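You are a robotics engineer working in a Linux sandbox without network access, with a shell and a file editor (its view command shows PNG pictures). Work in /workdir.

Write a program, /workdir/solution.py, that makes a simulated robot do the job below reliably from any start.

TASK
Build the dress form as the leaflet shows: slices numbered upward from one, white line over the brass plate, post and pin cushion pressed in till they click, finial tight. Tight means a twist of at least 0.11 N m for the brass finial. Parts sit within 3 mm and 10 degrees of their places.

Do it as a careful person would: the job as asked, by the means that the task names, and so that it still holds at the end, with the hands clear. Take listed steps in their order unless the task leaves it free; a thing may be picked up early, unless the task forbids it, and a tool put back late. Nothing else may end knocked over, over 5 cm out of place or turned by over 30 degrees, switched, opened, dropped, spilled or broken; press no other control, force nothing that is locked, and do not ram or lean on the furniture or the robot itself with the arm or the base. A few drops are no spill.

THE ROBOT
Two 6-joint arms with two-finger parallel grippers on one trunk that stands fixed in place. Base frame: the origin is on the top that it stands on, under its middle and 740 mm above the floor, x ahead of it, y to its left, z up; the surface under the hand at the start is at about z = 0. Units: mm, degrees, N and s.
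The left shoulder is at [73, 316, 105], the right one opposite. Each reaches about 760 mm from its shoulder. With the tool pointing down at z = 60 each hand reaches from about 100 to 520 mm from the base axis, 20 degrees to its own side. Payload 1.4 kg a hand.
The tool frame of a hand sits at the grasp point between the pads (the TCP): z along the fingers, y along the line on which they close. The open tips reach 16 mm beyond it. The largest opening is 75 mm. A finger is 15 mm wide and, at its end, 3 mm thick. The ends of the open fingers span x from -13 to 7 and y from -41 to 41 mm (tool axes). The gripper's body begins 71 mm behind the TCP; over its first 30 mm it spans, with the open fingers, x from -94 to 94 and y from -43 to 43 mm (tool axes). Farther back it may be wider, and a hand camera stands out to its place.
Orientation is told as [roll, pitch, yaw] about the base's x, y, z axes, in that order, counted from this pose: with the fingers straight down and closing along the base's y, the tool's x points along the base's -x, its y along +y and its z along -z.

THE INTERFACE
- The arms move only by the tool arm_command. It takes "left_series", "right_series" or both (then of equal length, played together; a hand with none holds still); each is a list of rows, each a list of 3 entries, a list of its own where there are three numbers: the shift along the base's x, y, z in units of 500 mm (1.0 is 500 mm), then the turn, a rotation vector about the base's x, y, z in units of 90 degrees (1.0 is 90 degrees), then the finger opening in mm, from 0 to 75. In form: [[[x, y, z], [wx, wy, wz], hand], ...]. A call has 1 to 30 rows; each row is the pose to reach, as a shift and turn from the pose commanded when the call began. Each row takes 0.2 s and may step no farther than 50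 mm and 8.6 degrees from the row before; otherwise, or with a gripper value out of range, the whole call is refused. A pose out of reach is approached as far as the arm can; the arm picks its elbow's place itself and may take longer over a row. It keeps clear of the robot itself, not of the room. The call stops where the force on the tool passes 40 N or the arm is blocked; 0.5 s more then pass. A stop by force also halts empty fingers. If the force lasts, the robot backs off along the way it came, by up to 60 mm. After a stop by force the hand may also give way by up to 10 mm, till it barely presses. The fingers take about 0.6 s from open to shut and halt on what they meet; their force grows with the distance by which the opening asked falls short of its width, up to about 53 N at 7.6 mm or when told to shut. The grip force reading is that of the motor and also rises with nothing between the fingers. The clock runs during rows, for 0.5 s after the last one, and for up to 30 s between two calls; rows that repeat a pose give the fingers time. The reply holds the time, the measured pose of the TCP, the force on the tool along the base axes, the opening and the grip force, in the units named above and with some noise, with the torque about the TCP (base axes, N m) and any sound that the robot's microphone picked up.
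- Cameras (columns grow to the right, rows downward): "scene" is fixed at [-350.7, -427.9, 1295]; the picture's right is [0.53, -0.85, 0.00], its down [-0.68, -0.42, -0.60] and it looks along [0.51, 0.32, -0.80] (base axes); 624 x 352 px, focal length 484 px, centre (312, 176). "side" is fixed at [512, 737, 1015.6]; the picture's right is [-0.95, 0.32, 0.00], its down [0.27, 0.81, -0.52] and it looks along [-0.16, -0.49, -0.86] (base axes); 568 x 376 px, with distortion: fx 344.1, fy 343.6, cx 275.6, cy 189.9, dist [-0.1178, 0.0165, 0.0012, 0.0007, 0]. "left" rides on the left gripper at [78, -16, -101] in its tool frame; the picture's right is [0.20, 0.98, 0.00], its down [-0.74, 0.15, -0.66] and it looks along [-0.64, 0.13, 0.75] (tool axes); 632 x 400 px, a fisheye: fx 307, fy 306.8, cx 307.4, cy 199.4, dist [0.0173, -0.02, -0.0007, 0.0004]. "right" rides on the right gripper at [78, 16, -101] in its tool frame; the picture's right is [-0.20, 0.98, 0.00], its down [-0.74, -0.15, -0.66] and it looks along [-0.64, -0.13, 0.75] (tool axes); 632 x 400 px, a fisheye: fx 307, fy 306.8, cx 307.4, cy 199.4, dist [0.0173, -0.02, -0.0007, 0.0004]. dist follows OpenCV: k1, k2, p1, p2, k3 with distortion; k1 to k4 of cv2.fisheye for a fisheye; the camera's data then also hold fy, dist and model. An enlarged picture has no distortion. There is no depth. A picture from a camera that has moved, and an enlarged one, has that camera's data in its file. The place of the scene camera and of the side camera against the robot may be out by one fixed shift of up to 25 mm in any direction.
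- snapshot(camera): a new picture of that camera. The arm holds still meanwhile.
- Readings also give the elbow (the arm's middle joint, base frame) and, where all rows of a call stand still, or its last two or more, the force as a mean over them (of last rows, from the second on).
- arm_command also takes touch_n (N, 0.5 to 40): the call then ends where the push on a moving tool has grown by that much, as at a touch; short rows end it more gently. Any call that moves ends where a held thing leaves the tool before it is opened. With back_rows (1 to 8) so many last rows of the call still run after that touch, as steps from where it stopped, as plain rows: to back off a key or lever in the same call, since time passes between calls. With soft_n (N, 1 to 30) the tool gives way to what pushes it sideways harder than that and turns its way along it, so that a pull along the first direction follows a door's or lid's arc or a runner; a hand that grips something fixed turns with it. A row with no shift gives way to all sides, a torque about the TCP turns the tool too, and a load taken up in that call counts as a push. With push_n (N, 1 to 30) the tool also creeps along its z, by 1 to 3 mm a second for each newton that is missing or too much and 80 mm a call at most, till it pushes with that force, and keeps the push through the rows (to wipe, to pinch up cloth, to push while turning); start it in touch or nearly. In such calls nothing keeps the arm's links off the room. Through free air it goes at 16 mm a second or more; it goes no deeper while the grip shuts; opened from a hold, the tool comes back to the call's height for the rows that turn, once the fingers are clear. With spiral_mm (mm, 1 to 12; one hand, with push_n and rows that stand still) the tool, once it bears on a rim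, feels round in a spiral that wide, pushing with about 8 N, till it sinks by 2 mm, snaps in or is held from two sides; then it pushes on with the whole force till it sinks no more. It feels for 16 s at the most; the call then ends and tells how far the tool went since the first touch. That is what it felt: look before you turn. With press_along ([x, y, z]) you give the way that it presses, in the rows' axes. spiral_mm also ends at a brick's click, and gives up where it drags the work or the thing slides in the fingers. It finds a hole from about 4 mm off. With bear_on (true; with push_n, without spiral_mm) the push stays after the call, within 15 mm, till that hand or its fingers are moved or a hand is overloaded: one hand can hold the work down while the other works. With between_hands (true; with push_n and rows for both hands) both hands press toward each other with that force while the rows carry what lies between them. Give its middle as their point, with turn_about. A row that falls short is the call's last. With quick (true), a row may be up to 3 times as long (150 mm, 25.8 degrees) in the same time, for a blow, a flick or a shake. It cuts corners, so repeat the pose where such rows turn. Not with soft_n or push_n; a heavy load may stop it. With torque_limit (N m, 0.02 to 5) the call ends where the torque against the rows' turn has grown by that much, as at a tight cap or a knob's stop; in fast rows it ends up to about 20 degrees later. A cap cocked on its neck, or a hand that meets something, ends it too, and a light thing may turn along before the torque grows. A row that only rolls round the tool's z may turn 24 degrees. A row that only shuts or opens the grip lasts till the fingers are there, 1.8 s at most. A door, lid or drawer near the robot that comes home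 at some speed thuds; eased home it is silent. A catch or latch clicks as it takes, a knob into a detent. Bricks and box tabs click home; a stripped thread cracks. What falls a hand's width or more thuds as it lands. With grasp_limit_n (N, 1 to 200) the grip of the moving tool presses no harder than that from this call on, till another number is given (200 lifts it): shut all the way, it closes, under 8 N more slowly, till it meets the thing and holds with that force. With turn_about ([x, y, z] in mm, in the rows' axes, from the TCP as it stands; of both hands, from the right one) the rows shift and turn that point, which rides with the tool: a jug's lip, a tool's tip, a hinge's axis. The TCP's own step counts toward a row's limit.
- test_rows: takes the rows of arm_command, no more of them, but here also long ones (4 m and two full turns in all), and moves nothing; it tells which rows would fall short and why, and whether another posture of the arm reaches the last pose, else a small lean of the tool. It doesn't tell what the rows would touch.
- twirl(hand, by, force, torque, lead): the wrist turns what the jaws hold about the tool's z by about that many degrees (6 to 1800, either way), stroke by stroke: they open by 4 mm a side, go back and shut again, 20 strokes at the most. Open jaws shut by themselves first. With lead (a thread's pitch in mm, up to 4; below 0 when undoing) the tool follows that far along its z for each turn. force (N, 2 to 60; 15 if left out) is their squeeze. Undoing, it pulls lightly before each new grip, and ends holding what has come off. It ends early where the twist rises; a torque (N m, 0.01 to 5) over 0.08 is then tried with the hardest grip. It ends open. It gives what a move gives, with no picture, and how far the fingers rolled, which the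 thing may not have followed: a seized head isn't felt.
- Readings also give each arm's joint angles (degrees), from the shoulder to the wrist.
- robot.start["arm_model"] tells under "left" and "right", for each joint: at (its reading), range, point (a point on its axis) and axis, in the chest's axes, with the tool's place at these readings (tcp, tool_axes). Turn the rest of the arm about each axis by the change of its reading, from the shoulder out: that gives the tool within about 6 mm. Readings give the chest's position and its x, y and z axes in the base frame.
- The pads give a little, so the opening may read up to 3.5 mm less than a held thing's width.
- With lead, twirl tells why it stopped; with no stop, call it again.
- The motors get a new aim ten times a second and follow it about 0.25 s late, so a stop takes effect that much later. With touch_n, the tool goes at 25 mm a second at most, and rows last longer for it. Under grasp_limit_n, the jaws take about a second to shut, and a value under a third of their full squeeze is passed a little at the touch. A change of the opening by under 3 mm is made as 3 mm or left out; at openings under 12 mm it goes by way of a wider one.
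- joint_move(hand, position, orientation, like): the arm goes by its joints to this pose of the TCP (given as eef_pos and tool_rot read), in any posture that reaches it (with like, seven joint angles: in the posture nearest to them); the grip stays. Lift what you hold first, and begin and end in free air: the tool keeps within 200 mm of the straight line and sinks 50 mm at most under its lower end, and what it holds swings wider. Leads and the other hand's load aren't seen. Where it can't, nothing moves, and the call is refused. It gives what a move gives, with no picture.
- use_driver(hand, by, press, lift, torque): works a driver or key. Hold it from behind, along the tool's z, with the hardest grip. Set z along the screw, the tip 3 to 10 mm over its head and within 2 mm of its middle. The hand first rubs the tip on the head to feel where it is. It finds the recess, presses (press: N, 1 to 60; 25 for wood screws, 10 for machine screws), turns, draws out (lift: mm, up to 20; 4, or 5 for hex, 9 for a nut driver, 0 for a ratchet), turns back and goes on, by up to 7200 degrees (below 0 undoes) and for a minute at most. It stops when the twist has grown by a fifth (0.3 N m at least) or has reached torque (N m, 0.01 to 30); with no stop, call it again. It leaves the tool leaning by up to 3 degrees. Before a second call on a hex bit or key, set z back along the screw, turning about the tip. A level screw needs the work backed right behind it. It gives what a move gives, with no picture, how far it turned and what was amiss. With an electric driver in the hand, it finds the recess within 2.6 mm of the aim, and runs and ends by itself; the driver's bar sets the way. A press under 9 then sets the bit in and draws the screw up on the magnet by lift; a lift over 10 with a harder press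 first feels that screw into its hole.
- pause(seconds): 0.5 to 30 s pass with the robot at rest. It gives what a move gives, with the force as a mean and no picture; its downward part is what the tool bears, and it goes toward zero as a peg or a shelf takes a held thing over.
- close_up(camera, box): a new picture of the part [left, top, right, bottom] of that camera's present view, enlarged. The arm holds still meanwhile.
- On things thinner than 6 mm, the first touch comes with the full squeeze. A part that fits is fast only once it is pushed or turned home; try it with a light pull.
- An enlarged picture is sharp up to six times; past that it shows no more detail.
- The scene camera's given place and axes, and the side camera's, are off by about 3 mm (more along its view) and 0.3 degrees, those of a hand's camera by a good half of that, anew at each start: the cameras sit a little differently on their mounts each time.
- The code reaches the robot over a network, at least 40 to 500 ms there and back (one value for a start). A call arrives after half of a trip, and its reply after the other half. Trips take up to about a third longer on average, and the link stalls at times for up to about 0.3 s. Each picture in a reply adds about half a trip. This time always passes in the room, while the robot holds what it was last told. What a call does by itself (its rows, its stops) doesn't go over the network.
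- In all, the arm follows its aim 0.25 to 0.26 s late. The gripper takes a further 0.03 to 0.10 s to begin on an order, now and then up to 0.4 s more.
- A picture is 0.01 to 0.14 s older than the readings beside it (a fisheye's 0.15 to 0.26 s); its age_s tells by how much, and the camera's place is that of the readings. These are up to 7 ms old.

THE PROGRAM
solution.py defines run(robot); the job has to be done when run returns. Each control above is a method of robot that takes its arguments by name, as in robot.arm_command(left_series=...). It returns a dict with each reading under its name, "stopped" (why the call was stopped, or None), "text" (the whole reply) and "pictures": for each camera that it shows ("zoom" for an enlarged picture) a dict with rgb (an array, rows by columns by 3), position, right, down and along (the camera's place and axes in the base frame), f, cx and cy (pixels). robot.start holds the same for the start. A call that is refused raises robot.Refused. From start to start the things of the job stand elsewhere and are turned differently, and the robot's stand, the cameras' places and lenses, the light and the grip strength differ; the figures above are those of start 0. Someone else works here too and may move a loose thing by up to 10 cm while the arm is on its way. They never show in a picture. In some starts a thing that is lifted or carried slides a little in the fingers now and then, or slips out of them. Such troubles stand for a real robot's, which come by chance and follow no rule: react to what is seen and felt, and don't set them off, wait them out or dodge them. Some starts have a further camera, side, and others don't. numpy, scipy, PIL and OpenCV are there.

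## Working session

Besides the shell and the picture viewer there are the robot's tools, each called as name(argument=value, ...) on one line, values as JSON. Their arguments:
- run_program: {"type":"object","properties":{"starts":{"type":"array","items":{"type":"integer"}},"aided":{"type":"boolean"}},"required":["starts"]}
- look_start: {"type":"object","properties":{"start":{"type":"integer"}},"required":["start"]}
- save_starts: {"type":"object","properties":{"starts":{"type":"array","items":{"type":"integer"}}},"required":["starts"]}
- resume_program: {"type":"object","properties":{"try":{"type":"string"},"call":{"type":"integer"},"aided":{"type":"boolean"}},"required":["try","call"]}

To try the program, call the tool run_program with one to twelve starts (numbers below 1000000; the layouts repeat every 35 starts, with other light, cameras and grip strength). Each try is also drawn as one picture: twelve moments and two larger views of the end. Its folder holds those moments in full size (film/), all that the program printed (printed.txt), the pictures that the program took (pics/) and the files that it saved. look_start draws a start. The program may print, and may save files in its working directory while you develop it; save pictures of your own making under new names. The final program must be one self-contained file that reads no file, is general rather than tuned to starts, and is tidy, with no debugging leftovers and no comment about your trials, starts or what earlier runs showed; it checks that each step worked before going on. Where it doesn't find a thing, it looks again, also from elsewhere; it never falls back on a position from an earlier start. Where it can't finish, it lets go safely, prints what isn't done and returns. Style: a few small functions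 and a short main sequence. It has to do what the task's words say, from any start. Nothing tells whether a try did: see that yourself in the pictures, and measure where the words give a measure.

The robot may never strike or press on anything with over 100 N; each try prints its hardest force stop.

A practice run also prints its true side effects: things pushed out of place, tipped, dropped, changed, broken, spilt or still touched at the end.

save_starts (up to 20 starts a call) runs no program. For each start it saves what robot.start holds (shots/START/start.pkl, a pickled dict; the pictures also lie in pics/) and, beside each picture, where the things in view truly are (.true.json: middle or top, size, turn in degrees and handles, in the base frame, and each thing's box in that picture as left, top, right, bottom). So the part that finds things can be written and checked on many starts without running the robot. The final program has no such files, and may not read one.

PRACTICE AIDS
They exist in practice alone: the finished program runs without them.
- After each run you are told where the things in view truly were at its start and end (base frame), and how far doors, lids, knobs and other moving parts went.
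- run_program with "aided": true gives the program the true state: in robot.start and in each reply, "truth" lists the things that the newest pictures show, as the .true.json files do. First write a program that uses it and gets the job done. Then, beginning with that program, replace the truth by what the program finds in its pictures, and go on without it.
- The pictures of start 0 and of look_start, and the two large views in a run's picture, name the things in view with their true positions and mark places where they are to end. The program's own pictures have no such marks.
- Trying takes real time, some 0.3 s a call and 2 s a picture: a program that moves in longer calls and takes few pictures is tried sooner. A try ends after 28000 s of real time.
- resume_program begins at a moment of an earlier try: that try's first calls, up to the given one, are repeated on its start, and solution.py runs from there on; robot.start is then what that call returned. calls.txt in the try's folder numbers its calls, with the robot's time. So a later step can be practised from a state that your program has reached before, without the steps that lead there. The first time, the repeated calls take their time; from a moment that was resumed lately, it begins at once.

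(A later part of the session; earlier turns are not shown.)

run_program(starts=[30,31,32,33,34,55,60,85,89,83])

```text
start 30: the program ran to its end; ended at 2096 s after 1284 calls; force stops 0; side effects: none; picture: runs/048_start30/film.png
truly, at the start (base frame, mm): brass collar middle [467.0, 281.0, 5.0], turned -152.0 degrees; turned stem middle [465.0, 369.0, 15.0], turned 113.0 degrees; blue body slice middle [224.0, 90.0, 15.0], turned 179.0 degrees; pink body slice middle [194.0, 517.0, 12.0], turned -20.0 degrees; yellow body slice middle [266.0, 196.0, 15.0], turned 26.0 degrees; green body slice middle [367.0, 596.0, 15.0], turned 0.0 degrees; blue body slice middle [107.0, 612.0, 7.0], turned -82.0 degrees; pink body slice middle [464.0, 86.0, 15.0], turned -96.0 degrees; yellow body slice middle [148.0, -29.0, 7.0], turned 149.0 degrees; green body slice middle [367.0, 695.0, 15.0], turned 180.0 degrees; blue body slice middle [367.0, 80.0, 15.0], turned 0.0 degrees; pink body slice middle [262.0, 598.0, 15.0], turned 180.0 degrees; yellow body slice middle [262.0, -10.0, 15.0], turned -180.0 degrees; green body slice middle [367.0, 501.0, 15.0], turned 0.0 degrees; linen neck middle [177.0, 392.0, 9.0], turned -34.0 degrees; neck ring middle [292.0, 797.0, 4.0], turned 64.0 degrees
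truly, at the end (base frame, mm): brass collar middle [337.0, 331.0, 36.0], turned 174.0 degrees; turned stem middle [336.0, 330.0, 56.0], turned 134.0 degrees; blue body slice middle [337.0, 329.0, 77.0], turned -171.0 degrees; pink body slice middle [337.0, 329.0, 90.0], turned -170.0 degrees; yellow body slice middle [337.0, 329.0, 103.0], turned -170.0 degrees; green body slice middle [337.0, 330.0, 116.0], turned -167.0 degrees; blue body slice middle [336.0, 331.0, 129.0], turned -170.0 degrees; pink body slice middle [336.0, 332.0, 142.0], turned -170.0 degrees; yellow body slice middle [336.0, 333.0, 155.0], turned -170.0 degrees; green body slice middle [335.0, 336.0, 168.0], turned -170.0 degrees; blue body slice middle [336.0, 335.0, 180.0], turned -170.0 degrees; pink body slice middle [336.0, 334.0, 193.0], turned -170.0 degrees; yellow body slice middle [336.0, 331.0, 206.0], turned -170.0 degrees; green body slice middle [337.0, 330.0, 219.0], turned -170.0 degrees; linen neck middle [337.0, 331.0, 235.0], turned -166.0 degrees; neck ring middle [337.0, 331.0, 248.0], turned -14.0 degrees
Trying again: the slice 11 slipped out of the fingers
The dress form is built.

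start 31: the program ran to its end; ended at 3963 s after 1193 calls; force stops 0; side effects: none; picture: runs/048_start31/film.png
truly, at the start (base frame, mm): brass collar middle [435.0, 460.0, 13.0], turned -70.0 degrees; turned stem middle [227.0, -75.0, 15.0], turned 0.0 degrees; blue body slice middle [220.0, 110.0, 15.0], turned -120.0 degrees; pink body slice middle [326.0, 170.0, 15.0], turned -168.0 degrees; yellow body slice middle [454.0, 296.0, 7.0], turned -150.0 degrees; green body slice middle [367.0, 596.0, 15.0], turned 0.0 degrees; blue body slice middle [262.0, 689.0, 15.0], turned 0.0 degrees; pink body slice middle [186.0, 286.0, 7.0], turned -165.0 degrees; yellow body slice middle [451.0, 174.0, 15.0], turned 123.0 degrees; green body slice middle [367.0, 695.0, 15.0], turned 180.0 degrees; blue body slice middle [367.0, 80.0, 15.0], turned 0.0 degrees; pink body slice middle [121.0, 449.0, 7.0], turned -78.0 degrees; yellow body slice middle [262.0, -10.0, 15.0], turned -180.0 degrees; green body slice middle [281.0, 507.0, 15.0], turned -10.0 degrees; linen neck middle [444.0, 45.0, 17.0], turned -87.0 degrees; neck ring middle [459.0, 552.0, 12.0], turned -141.0 degrees
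truly, at the end (base frame, mm): brass collar middle [330.0, 335.0, 37.0], turned -83.0 degrees; turned stem middle [330.0, 335.0, 56.0], turned 119.0 degrees; blue body slice middle [331.0, 332.0, 77.0], turned -164.0 degrees; pink body slice middle [331.0, 332.0, 90.0], turned -163.0 degrees; yellow body slice middle [331.0, 332.0, 103.0], turned -164.0 degrees; green body slice middle [330.0, 333.0, 116.0], turned -168.0 degrees; blue body slice middle [330.0, 334.0, 129.0], turned -164.0 degrees; pink body slice middle [330.0, 335.0, 142.0], turned -164.0 degrees; yellow body slice middle [330.0, 336.0, 155.0], turned -165.0 degrees; green body slice middle [346.0, 391.0, 15.0], turned -157.0 degrees; blue body slice middle [367.0, 81.0, 15.0], turned 0.0 degrees; pink body slice middle [121.0, 449.0, 7.0], turned -78.0 degrees; yellow body slice middle [262.0, -10.0, 15.0], turned 180.0 degrees; green body slice middle [281.0, 507.0, 15.0], turned -10.0 degrees; linen neck middle [444.0, 45.0, 17.0], turned -87.0 degrees; neck ring middle [459.0, 552.0, 12.0], turned -141.0 degrees
Trying again: the slice 4 slipped out of the fingers
Trying again: the slice 8 slipped out of the fingers
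Trying again: the slice 8 is not where it was
Trying again: the slice 8 is not where it was
Trying again: no way to grasp the slice 8
Trying again: the slice 8 is not where it was
Giving up, as the slice 8 is nowhere to be seen. Not mounted: slice 8, slice 9, slice 10, slice 11, slice 12, neck, neck ring, finial

start 32: the program ran to its end; ended at 2237 s after 1236 calls; force stops 0; side effects: none; picture: runs/048_start32/film.png
truly, at the start (base frame, mm): brass collar middle [274.0, 685.0, 5.0], turned 6.0 degrees; turned stem middle [571.0, -71.0, 15.0], turned 26.0 degrees; blue body slice middle [172.0, -68.0, 15.0], turned -9.0 degrees; pink body slice middle [413.0, 227.0, 7.0], turned 7.0 degrees; yellow body slice middle [87.0, 125.0, 7.0], turned 157.0 degrees; green body slice middle [317.0, 446.0, 15.0], turned 0.0 degrees; blue body slice middle [212.0, 540.0, 15.0], turned 0.0 degrees; pink body slice middle [317.0, -159.0, 15.0], turned 180.0 degrees; yellow body slice middle [143.0, 19.0, 11.0], turned 163.0 degrees; green body slice middle [317.0, 545.0, 15.0], turned 180.0 degrees; blue body slice middle [317.0, -70.0, 15.0], turned 0.0 degrees; pink body slice middle [163.0, 231.0, 7.0], turned 113.0 degrees; yellow body slice middle [212.0, -160.0, 15.0], turned -180.0 degrees; green body slice middle [435.0, 40.0, 15.0], turned -87.0 degrees; linen neck middle [306.0, -254.0, 9.0], turned 157.0 degrees; neck ring middle [331.0, 332.0, 12.0], turned -78.0 degrees
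truly, at the end (base frame, mm): brass collar middle [288.0, 198.0, 36.0], turned -53.0 degrees; turned stem middle [287.0, 199.0, 56.0], turned -23.0 degrees; blue body slice middle [289.0, 200.0, 77.0], turned -43.0 degrees; pink body slice middle [289.0, 200.0, 90.0], turned -43.0 degrees; yellow body slice middle [289.0, 201.0, 103.0], turned -43.0 degrees; green body slice middle [288.0, 200.0, 116.0], turned -42.0 degrees; blue body slice middle [287.0, 199.0, 129.0], turned -42.0 degrees; pink body slice middle [287.0, 198.0, 142.0], turned -43.0 degrees; yellow body slice middle [286.0, 197.0, 155.0], turned -43.0 degrees; green body slice middle [284.0, 195.0, 168.0], turned -43.0 degrees; blue body slice middle [285.0, 196.0, 180.0], turned -43.0 degrees; pink body slice middle [285.0, 197.0, 193.0], turned -43.0 degrees; yellow body slice middle [288.0, 199.0, 206.0], turned -43.0 degrees; green body slice middle [288.0, 200.0, 219.0], turned -43.0 degrees; linen neck middle [288.0, 199.0, 235.0], turned -133.0 degrees; neck ring middle [288.0, 199.0, 248.0], turned -61.0 degrees
The dress form is built.

start 33: the program ran to its end; ended at 1989 s after 1194 calls; force stops 0; side effects: none; picture: runs/048_start33/film.png
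truly, at the start (base frame, mm): brass collar middle [191.0, 210.0, 5.0], turned -165.0 degrees; turned stem middle [285.0, -59.0, 23.0], turned -166.0 degrees; blue body slice middle [162.0, 98.0, 7.0], turned -123.0 degrees; pink body slice middle [458.0, 586.0, 7.0], turned -19.0 degrees; yellow body slice middle [617.0, -166.0, 7.0], turned -45.0 degrees; green body slice middle [367.0, 396.0, 15.0], turned 0.0 degrees; blue body slice middle [262.0, 490.0, 15.0], turned 0.0 degrees; pink body slice middle [526.0, -297.0, 7.0], turned 85.0 degrees; yellow body slice middle [187.0, -122.0, 11.0], turned 148.0 degrees; green body slice middle [367.0, 495.0, 15.0], turned -180.0 degrees; blue body slice middle [367.0, -120.0, 15.0], turned 0.0 degrees; pink body slice middle [187.0, 336.0, 11.0], turned 38.0 degrees; yellow body slice middle [262.0, -210.0, 15.0], turned -180.0 degrees; green body slice middle [367.0, 301.0, 15.0], turned 0.0 degrees; linen neck middle [370.0, -195.0, 17.0], turned 28.0 degrees; neck ring middle [290.0, 580.0, 4.0], turned 110.0 degrees
truly, at the end (base frame, mm): brass collar middle [335.0, 139.0, 36.0], turned -98.0 degrees; turned stem middle [335.0, 140.0, 56.0], turned 180.0 degrees; blue body slice middle [336.0, 141.0, 77.0], turned -54.0 degrees; pink body slice middle [336.0, 141.0, 90.0], turned -54.0 degrees; green body slice middle [336.0, 141.0, 116.0], turned -53.0 degrees; blue body slice middle [335.0, 140.0, 129.0], turned -53.0 degrees; pink body slice middle [334.0, 139.0, 142.0], turned -55.0 degrees; yellow body slice middle [333.0, 139.0, 155.0], turned -54.0 degrees; green body slice middle [331.0, 137.0, 168.0], turned -54.0 degrees; blue body slice middle [332.0, 137.0, 180.0], turned -54.0 degrees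; pink body slice middle [332.0, 138.0, 193.0], turned -54.0 degrees; green body slice middle [336.0, 141.0, 219.0], turned -54.0 degrees; linen neck middle [335.0, 140.0, 235.0], turned 54.0 degrees; neck ring middle [335.0, 140.0, 248.0], turned 154.0 degrees; square post middle [335.0, 140.0, 137.0], turned -54.0 degrees; brass finial middle [335.0, 140.0, 270.0], turned -84.0 degrees
Trying again: the pin cushion is not where it was
Trying again: the slice 7 slipped out of the fingers
The dress form is built.

start 34: the program ran to its end; ended at 1947 s after 979 calls; force stops 0; side effects: none; picture: runs/048_start34/film.png
truly, at the start (base frame, mm): brass collar middle [64.0, 534.0, 5.0], turned 124.0 degrees; turned stem middle [319.0, 99.0, 23.0], turned -42.0 degrees; blue body slice middle [456.0, 209.0, 7.0], turned -136.0 degrees; pink body slice middle [238.0, 710.0, 7.0], turned 175.0 degrees; yellow body slice middle [582.0, -97.0, 7.0], turned 66.0 degrees; green body slice middle [367.0, 496.0, 15.0], turned 0.0 degrees; blue body slice middle [262.0, 590.0, 15.0], turned 0.0 degrees; pink body slice middle [175.0, 19.0, 7.0], turned 125.0 degrees; yellow body slice middle [175.0, -91.0, 7.0], turned 86.0 degrees; green body slice middle [367.0, 595.0, 15.0], turned 180.0 degrees; blue body slice middle [367.0, -20.0, 15.0], turned 0.0 degrees; pink body slice middle [137.0, 165.0, 7.0], turned -24.0 degrees; yellow body slice middle [262.0, -110.0, 15.0], turned -180.0 degrees; green body slice middle [140.0, 321.0, 7.0], turned -87.0 degrees; linen neck middle [490.0, 126.0, 17.0], turned -13.0 degrees; neck ring middle [273.0, 407.0, 12.0], turned 174.0 degrees
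truly, at the end (base frame, mm): brass collar middle [338.0, 264.0, 37.0], turned -17.0 degrees; turned stem middle [338.0, 264.0, 56.0], turned -58.0 degrees; blue body slice middle [339.0, 266.0, 77.0], turned -23.0 degrees; pink body slice middle [339.0, 266.0, 90.0], turned -21.0 degrees; yellow body slice middle [339.0, 266.0, 103.0], turned -22.0 degrees; green body slice middle [338.0, 265.0, 116.0], turned -18.0 degrees; blue body slice middle [338.0, 264.0, 129.0], turned -22.0 degrees; pink body slice middle [337.0, 262.0, 142.0], turned -22.0 degrees; yellow body slice middle [337.0, 262.0, 155.0], turned -23.0 degrees; green body slice middle [337.0, 259.0, 168.0], turned -21.0 degrees; blue body slice middle [336.0, 260.0, 181.0], turned -21.0 degrees; pink body slice middle [337.0, 261.0, 194.0], turned -25.0 degrees; yellow body slice middle [338.0, 264.0, 207.0], turned -21.0 degrees; green body slice middle [140.0, 321.0, 7.0], turned -87.0 degrees; linen neck middle [490.0, 126.0, 17.0], turned -13.0 degrees; neck ring middle [273.0, 407.0, 12.0], turned 174.0 degrees
Trying again: the collar is not where it was
Trying again: the slice 8 is not where it was
Trying again: no room for the right arm
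Trying again: no room for the right arm
Trying again: no room for the right arm
Trying again: no room for the right arm
Trying again: no room for the right arm
Trying again: no room for the right arm
Trying again: no room for the right arm
Giving up, as it went wrong 7 times. Not mounted: slice 12, neck, neck ring, finial

start 55: the program ran to its end; ended at 1552 s after 578 calls; force stops 1, the hardest at 42 N; side effects: none; picture: runs/048_start55/film.png
truly, at the start (base frame, mm): brass collar middle [84.0, 492.0, 5.0], turned -169.0 degrees; turned stem middle [270.0, 168.0, 23.0], turned 119.0 degrees; blue body slice middle [240.0, 265.0, 15.0], turned 178.0 degrees; pink body slice middle [304.0, 594.0, 15.0], turned -19.0 degrees; yellow body slice middle [367.0, 282.0, 15.0], turned 0.0 degrees; green body slice middle [367.0, 696.0, 15.0], turned 0.0 degrees; blue body slice middle [336.0, 911.0, 7.0], turned 121.0 degrees; pink body slice middle [385.0, 25.0, 12.0], turned 98.0 degrees; yellow body slice middle [206.0, 395.0, 7.0], turned 135.0 degrees; green body slice middle [367.0, 795.0, 15.0], turned 180.0 degrees; blue body slice middle [367.0, 180.0, 15.0], turned 0.0 degrees; pink body slice middle [262.0, 698.0, 15.0], turned 180.0 degrees; yellow body slice middle [262.0, 90.0, 15.0], turned -180.0 degrees; green body slice middle [163.0, 487.0, 7.0], turned 26.0 degrees; linen neck middle [503.0, 145.0, 17.0], turned 32.0 degrees; neck ring middle [480.0, 505.0, 4.0], turned -95.0 degrees
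truly, at the end (base frame, mm): brass collar middle [84.0, 492.0, 5.0], turned -169.0 degrees; turned stem middle [270.0, 168.0, 23.0], turned 119.0 degrees; blue body slice middle [240.0, 265.0, 15.0], turned 178.0 degrees; pink body slice middle [232.0, 734.0, 15.0], turned -42.0 degrees; yellow body slice middle [367.0, 282.0, 15.0], turned 0.0 degrees; green body slice middle [366.0, 797.0, 15.0], turned 5.0 degrees; blue body slice middle [319.0, 965.0, 7.0], turned 154.0 degrees; pink body slice middle [385.0, 25.0, 12.0], turned 98.0 degrees; yellow body slice middle [206.0, 395.0, 7.0], turned 135.0 degrees; green body slice middle [357.0, 895.0, 15.0], turned -175.0 degrees; blue body slice middle [367.0, 180.0, 15.0], turned 0.0 degrees; pink body slice middle [262.0, 792.0, 15.0], turned -174.0 degrees; yellow body slice middle [262.0, 90.0, 15.0], turned -180.0 degrees; green body slice middle [163.0, 487.0, 7.0], turned 26.0 degrees; linen neck middle [503.0, 145.0, 17.0], turned 32.0 degrees; neck ring middle [480.0, 505.0, 4.0], turned -95.0 degrees
Trying again: the pin cushion and the base are not seen as they should be
Giving up, as the base is nowhere to be seen. Not mounted: pin cushion, post, collar, stem, slice 1, slice 2, slice 3, slice 4, slice 5, slice 6, slice 7, slice 8, slice 9, slice 10, slice 11, slice 12, neck, neck ring, finial

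start 60: the program ran to its end; ended at 2712 s after 1485 calls; force stops 0; side effects: none; picture: runs/048_start60/film.png
truly, at the start (base frame, mm): brass collar middle [458.0, 488.0, 5.0], turned 78.0 degrees; turned stem middle [181.0, 250.0, 17.0], turned 98.0 degrees; blue body slice middle [505.0, 12.0, 11.0], turned -125.0 degrees; pink body slice middle [195.0, 781.0, 11.0], turned 87.0 degrees; yellow body slice middle [149.0, 433.0, 7.0], turned 6.0 degrees; green body slice middle [367.0, 696.0, 15.0], turned 0.0 degrees; blue body slice middle [241.0, 929.0, 7.0], turned 134.0 degrees; pink body slice middle [349.0, 64.0, 15.0], turned -90.0 degrees; yellow body slice middle [482.0, 390.0, 7.0], turned 84.0 degrees; green body slice middle [367.0, 795.0, 15.0], turned 180.0 degrees; blue body slice middle [367.0, 180.0, 15.0], turned 0.0 degrees; pink body slice middle [113.0, 570.0, 7.0], turned -83.0 degrees; yellow body slice middle [262.0, 90.0, 15.0], turned -180.0 degrees; green body slice middle [213.0, 668.0, 15.0], turned -28.0 degrees; linen neck middle [293.0, 246.0, 17.0], turned 109.0 degrees; neck ring middle [292.0, 757.0, 12.0], turned -154.0 degrees
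truly, at the end (base frame, mm): brass collar middle [334.0, 431.0, 36.0], turned 126.0 degrees; turned stem middle [334.0, 431.0, 56.0], turned -56.0 degrees; blue body slice middle [335.0, 429.0, 77.0], turned -146.0 degrees; pink body slice middle [335.0, 429.0, 90.0], turned -146.0 degrees; yellow body slice middle [335.0, 429.0, 103.0], turned -147.0 degrees; green body slice middle [334.0, 430.0, 116.0], turned -147.0 degrees; blue body slice middle [334.0, 431.0, 129.0], turned -145.0 degrees; pink body slice middle [333.0, 432.0, 142.0], turned -146.0 degrees; yellow body slice middle [333.0, 433.0, 155.0], turned -146.0 degrees; green body slice middle [331.0, 435.0, 168.0], turned -146.0 degrees; blue body slice middle [331.0, 435.0, 180.0], turned -146.0 degrees; pink body slice middle [332.0, 434.0, 193.0], turned -146.0 degrees; yellow body slice middle [334.0, 431.0, 206.0], turned -147.0 degrees; green body slice middle [334.0, 430.0, 219.0], turned -145.0 degrees; linen neck middle [334.0, 430.0, 235.0], turned 83.0 degrees; neck ring middle [334.0, 430.0, 248.0], turned -160.0 degrees
Trying again: the pin cushion is just out of reach
Trying again: the pin cushion cannot be grasped the right way
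Trying again: the slice 7 is not where it was
The dress form is built.

start 85: the program ran to its end; ended at 2176 s after 1214 calls; force stops 0; side effects: none; picture: runs/048_start85/film.png
truly, at the start (base frame, mm): brass collar middle [332.0, 71.0, 13.0], turned -28.0 degrees; turned stem middle [186.0, -42.0, 23.0], turned 140.0 degrees; blue body slice middle [378.0, -168.0, 13.0], turned 4.0 degrees; pink body slice middle [159.0, 373.0, 14.0], turned 172.0 degrees; yellow body slice middle [411.0, 182.0, 7.0], turned 157.0 degrees; green body slice middle [317.0, 496.0, 15.0], turned 0.0 degrees; blue body slice middle [212.0, 590.0, 15.0], turned 0.0 degrees; pink body slice middle [286.0, -177.0, 11.0], turned 8.0 degrees; yellow body slice middle [140.0, 58.0, 11.0], turned -157.0 degrees; green body slice middle [317.0, 595.0, 15.0], turned 180.0 degrees; blue body slice middle [317.0, -20.0, 15.0], turned 0.0 degrees; pink body slice middle [188.0, 515.0, 15.0], turned -12.0 degrees; yellow body slice middle [212.0, -110.0, 15.0], turned -180.0 degrees; green body slice middle [329.0, 707.0, 7.0], turned 170.0 degrees; linen neck middle [431.0, -48.0, 17.0], turned -146.0 degrees; neck ring middle [416.0, 281.0, 4.0], turned 126.0 degrees
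truly, at the end (base frame, mm): brass collar middle [286.0, 248.0, 36.0], turned -16.0 degrees; turned stem middle [285.0, 249.0, 56.0], turned -135.0 degrees; blue body slice middle [287.0, 250.0, 77.0], turned -32.0 degrees; pink body slice middle [286.0, 250.0, 90.0], turned -32.0 degrees; yellow body slice middle [287.0, 250.0, 103.0], turned -31.0 degrees; green body slice middle [286.0, 250.0, 116.0], turned -34.0 degrees; blue body slice middle [286.0, 248.0, 129.0], turned -32.0 degrees; pink body slice middle [285.0, 248.0, 142.0], turned -32.0 degrees; yellow body slice middle [285.0, 247.0, 155.0], turned -32.0 degrees; green body slice middle [283.0, 244.0, 168.0], turned -32.0 degrees; blue body slice middle [283.0, 245.0, 180.0], turned -32.0 degrees; pink body slice middle [284.0, 246.0, 193.0], turned -32.0 degrees; yellow body slice middle [286.0, 249.0, 206.0], turned -32.0 degrees; green body slice middle [286.0, 249.0, 219.0], turned -32.0 degrees; linen neck middle [286.0, 248.0, 235.0], turned -118.0 degrees; neck ring middle [286.0, 248.0, 248.0], turned 134.0 degrees
Trying again: the fingers missed the neck ring
Trying again: the neck ring is not where it was
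The dress form is built.

start 89: the program ran to its end; ended at 3222 s after 1615 calls; force stops 0; side effects: none; picture: runs/048_start89/film.png
truly, at the start (base frame, mm): brass collar middle [444.0, 528.0, 13.0], turned 80.0 degrees; turned stem middle [562.0, -219.0, 15.0], turned -133.0 degrees; blue body slice middle [262.0, -113.0, 15.0], turned 0.0 degrees; pink body slice middle [208.0, 371.0, 14.0], turned -102.0 degrees; yellow body slice middle [367.0, -18.0, 15.0], turned 0.0 degrees; green body slice middle [367.0, 396.0, 15.0], turned 0.0 degrees; blue body slice middle [262.0, 490.0, 15.0], turned 0.0 degrees; pink body slice middle [452.0, -123.0, 15.0], turned -114.0 degrees; yellow body slice middle [426.0, -281.0, 11.0], turned -100.0 degrees; green body slice middle [367.0, 495.0, 15.0], turned 180.0 degrees; blue body slice middle [367.0, -120.0, 15.0], turned 0.0 degrees; pink body slice middle [150.0, 212.0, 7.0], turned 77.0 degrees; yellow body slice middle [262.0, -210.0, 15.0], turned -180.0 degrees; green body slice middle [540.0, 468.0, 7.0], turned 99.0 degrees; linen neck middle [354.0, -298.0, 9.0], turned -163.0 degrees; neck ring middle [441.0, 91.0, 4.0], turned 73.0 degrees
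truly, at the end (base frame, mm): brass collar middle [340.0, 138.0, 36.0], turned 80.0 degrees; turned stem middle [339.0, 140.0, 56.0], turned 16.0 degrees; blue body slice middle [341.0, 140.0, 77.0], turned -49.0 degrees; pink body slice middle [341.0, 140.0, 90.0], turned -52.0 degrees; yellow body slice middle [341.0, 140.0, 103.0], turned -51.0 degrees; green body slice middle [340.0, 140.0, 116.0], turned -54.0 degrees; blue body slice middle [339.0, 139.0, 129.0], turned -51.0 degrees; pink body slice middle [338.0, 138.0, 142.0], turned -51.0 degrees; yellow body slice middle [338.0, 138.0, 155.0], turned -51.0 degrees; green body slice middle [335.0, 136.0, 168.0], turned -51.0 degrees; blue body slice middle [336.0, 136.0, 180.0], turned -51.0 degrees; pink body slice middle [336.0, 137.0, 193.0], turned -51.0 degrees; yellow body slice middle [339.0, 139.0, 206.0], turned -51.0 degrees; green body slice middle [340.0, 139.0, 219.0], turned -51.0 degrees; linen neck middle [339.0, 139.0, 235.0], turned -39.0 degrees; neck ring middle [340.0, 139.0, 248.0], turned -142.0 degrees
Trying again: the post slipped out of the fingers
Trying again: the slice 12 cannot be grasped the right way
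The dress form is built.

start 83: the program ran to its end; ended at 2134 s after 1317 calls; force stops 0; side effects: none; picture: runs/048_start83/film.png
truly, at the start (base frame, mm): brass collar middle [357.0, 799.0, 5.0], turned 2.0 degrees; turned stem middle [456.0, 109.0, 23.0], turned -44.0 degrees; blue body slice middle [269.0, 133.0, 15.0], turned -179.0 degrees; pink body slice middle [141.0, 412.0, 7.0], turned 153.0 degrees; yellow body slice middle [367.0, 182.0, 15.0], turned 0.0 degrees; green body slice middle [367.0, 596.0, 15.0], turned 0.0 degrees; blue body slice middle [262.0, 690.0, 15.0], turned 0.0 degrees; pink body slice middle [480.0, -74.0, 12.0], turned 69.0 degrees; yellow body slice middle [167.0, 252.0, 7.0], turned 113.0 degrees; green body slice middle [367.0, 695.0, 15.0], turned 180.0 degrees; blue body slice middle [367.0, 80.0, 15.0], turned 0.0 degrees; pink body slice middle [460.0, 799.0, 7.0], turned 158.0 degrees; yellow body slice middle [262.0, -10.0, 15.0], turned -180.0 degrees; green body slice middle [461.0, 259.0, 11.0], turned -73.0 degrees; linen neck middle [575.0, 16.0, 9.0], turned -139.0 degrees; neck ring middle [471.0, 373.0, 4.0], turned 160.0 degrees
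truly, at the end (base frame, mm): brass collar middle [337.0, 322.0, 36.0], turned -16.0 degrees; turned stem middle [337.0, 323.0, 56.0], turned -39.0 degrees; blue body slice middle [338.0, 321.0, 77.0], turned -167.0 degrees; pink body slice middle [337.0, 321.0, 90.0], turned -167.0 degrees; yellow body slice middle [338.0, 321.0, 103.0], turned -167.0 degrees; green body slice middle [337.0, 321.0, 116.0], turned -167.0 degrees; blue body slice middle [337.0, 323.0, 129.0], turned -170.0 degrees; pink body slice middle [337.0, 324.0, 142.0], turned -167.0 degrees; yellow body slice middle [337.0, 324.0, 155.0], turned -167.0 degrees; green body slice middle [336.0, 327.0, 168.0], turned -167.0 degrees; blue body slice middle [336.0, 327.0, 180.0], turned -168.0 degrees; pink body slice middle [336.0, 326.0, 193.0], turned -167.0 degrees; yellow body slice middle [337.0, 322.0, 206.0], turned -167.0 degrees; green body slice middle [337.0, 321.0, 219.0], turned -167.0 degrees; linen neck middle [337.0, 322.0, 235.0], turned -157.0 degrees; neck ring middle [337.0, 322.0, 248.0], turned 166.0 degrees
Trying again: the slice 3 slipped out of the fingers
The dress form is built.
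```

```bash
cd /workdir; wc -l src/*.py; for s in 31 34 55; do ls runs/048_start$s | head -20; ls runs/048_start$s/pics | wc -l; done; head -c 1500 runs/048_start55/calls.txt
```

```text
   193 src/a_geom.py
   113 src/b_pic.py
   369 src/c_arm.py
   132 src/d_cal.py
   206 src/e_fit.py
   174 src/f_things.py
    92 src/g_bench.py
   120 src/h_table.py
   179 src/h_ufind.py
   132 src/h_view.py
   399 src/i_handle.py
   495 src/j_job.py
    65 src/k_main.py
  2669 total
calls.txt
film
film.png
pics
printed.txt
solution.py
754
calls.txt
film
film.png
pics
printed.txt
solution.py
434
calls.txt
film
film.png
pics
printed.txt
solution.py
454
1 5.7 s arm_command
2 5.8 s snapshot
3 11.9 s arm_command
4 13.3 s arm_command
5 13.5 s snapshot
6 18.2 s arm_command
7 18.3 s snapshot
8 22.0 s arm_command
9 22.2 s snapshot
10 26.9 s arm_command
11 27.0 s snapshot
12 32.1 s arm_command
13 32.3 s snapshot
14 35.6 s arm_command
15 35.8 s snapshot
16 40.8 s arm_command
17 40.9 s snapshot
18 44.0 s arm_command
19 44.1 s snapshot
20 49.0 s arm_command
21 49.2 s snapshot
22 54.3 s arm_command
23 54.4 s snapshot
24 58.7 s arm_command
25 58.8 s snapshot
26 62.3 s arm_command
27 62.5 s snapshot
28 65.2 s arm_command
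29 70.8 s arm_command
30 71.0 s snapshot
31 77.1 s arm_command
32 78.5 s arm_command
33 78.7 s snapshot
34 83.4 s arm_command
35 83.5 s snapshot
36 87.3 s arm_command
37 87.4 s snapshot
38 92.1 s arm_command
39 92.2 s snapshot
40 97.4 s arm_command
41 97.5 s snapshot
42 100.9 s arm_command
43 101.0 s snapshot
44 105.9 s arm_command
45 106.1 s snapshot
46 109.2 s arm_command
47 109.4 s snapshot
48 114.3 s arm_command
49 114.5 s snapshot
50 119.6 s arm_command
51 119.8 s snapshot
52 124.1 s arm_command
53 124.4 s snapshot
54 127.9 s arm_command
55 128.0 s snapshot
56 130.7 s arm_command
57 139.7 s arm_command
58 139.9 s snapshot
59 143.4 s arm_command
60 143.5 s snapshot
61 149.1 s arm_command
62 149.2 s snapshot
63 154.3 s arm_command
64 154.4 s snapshot
65 157.9 s arm_command
66 158.0 s snapshot
67 163.0 s arm_command
68 163.1 s snapshot
69 168.2 s arm_command
70 168.3 s snapshot
71 173.1 s arm_command
72 173.3 s snapsho
```

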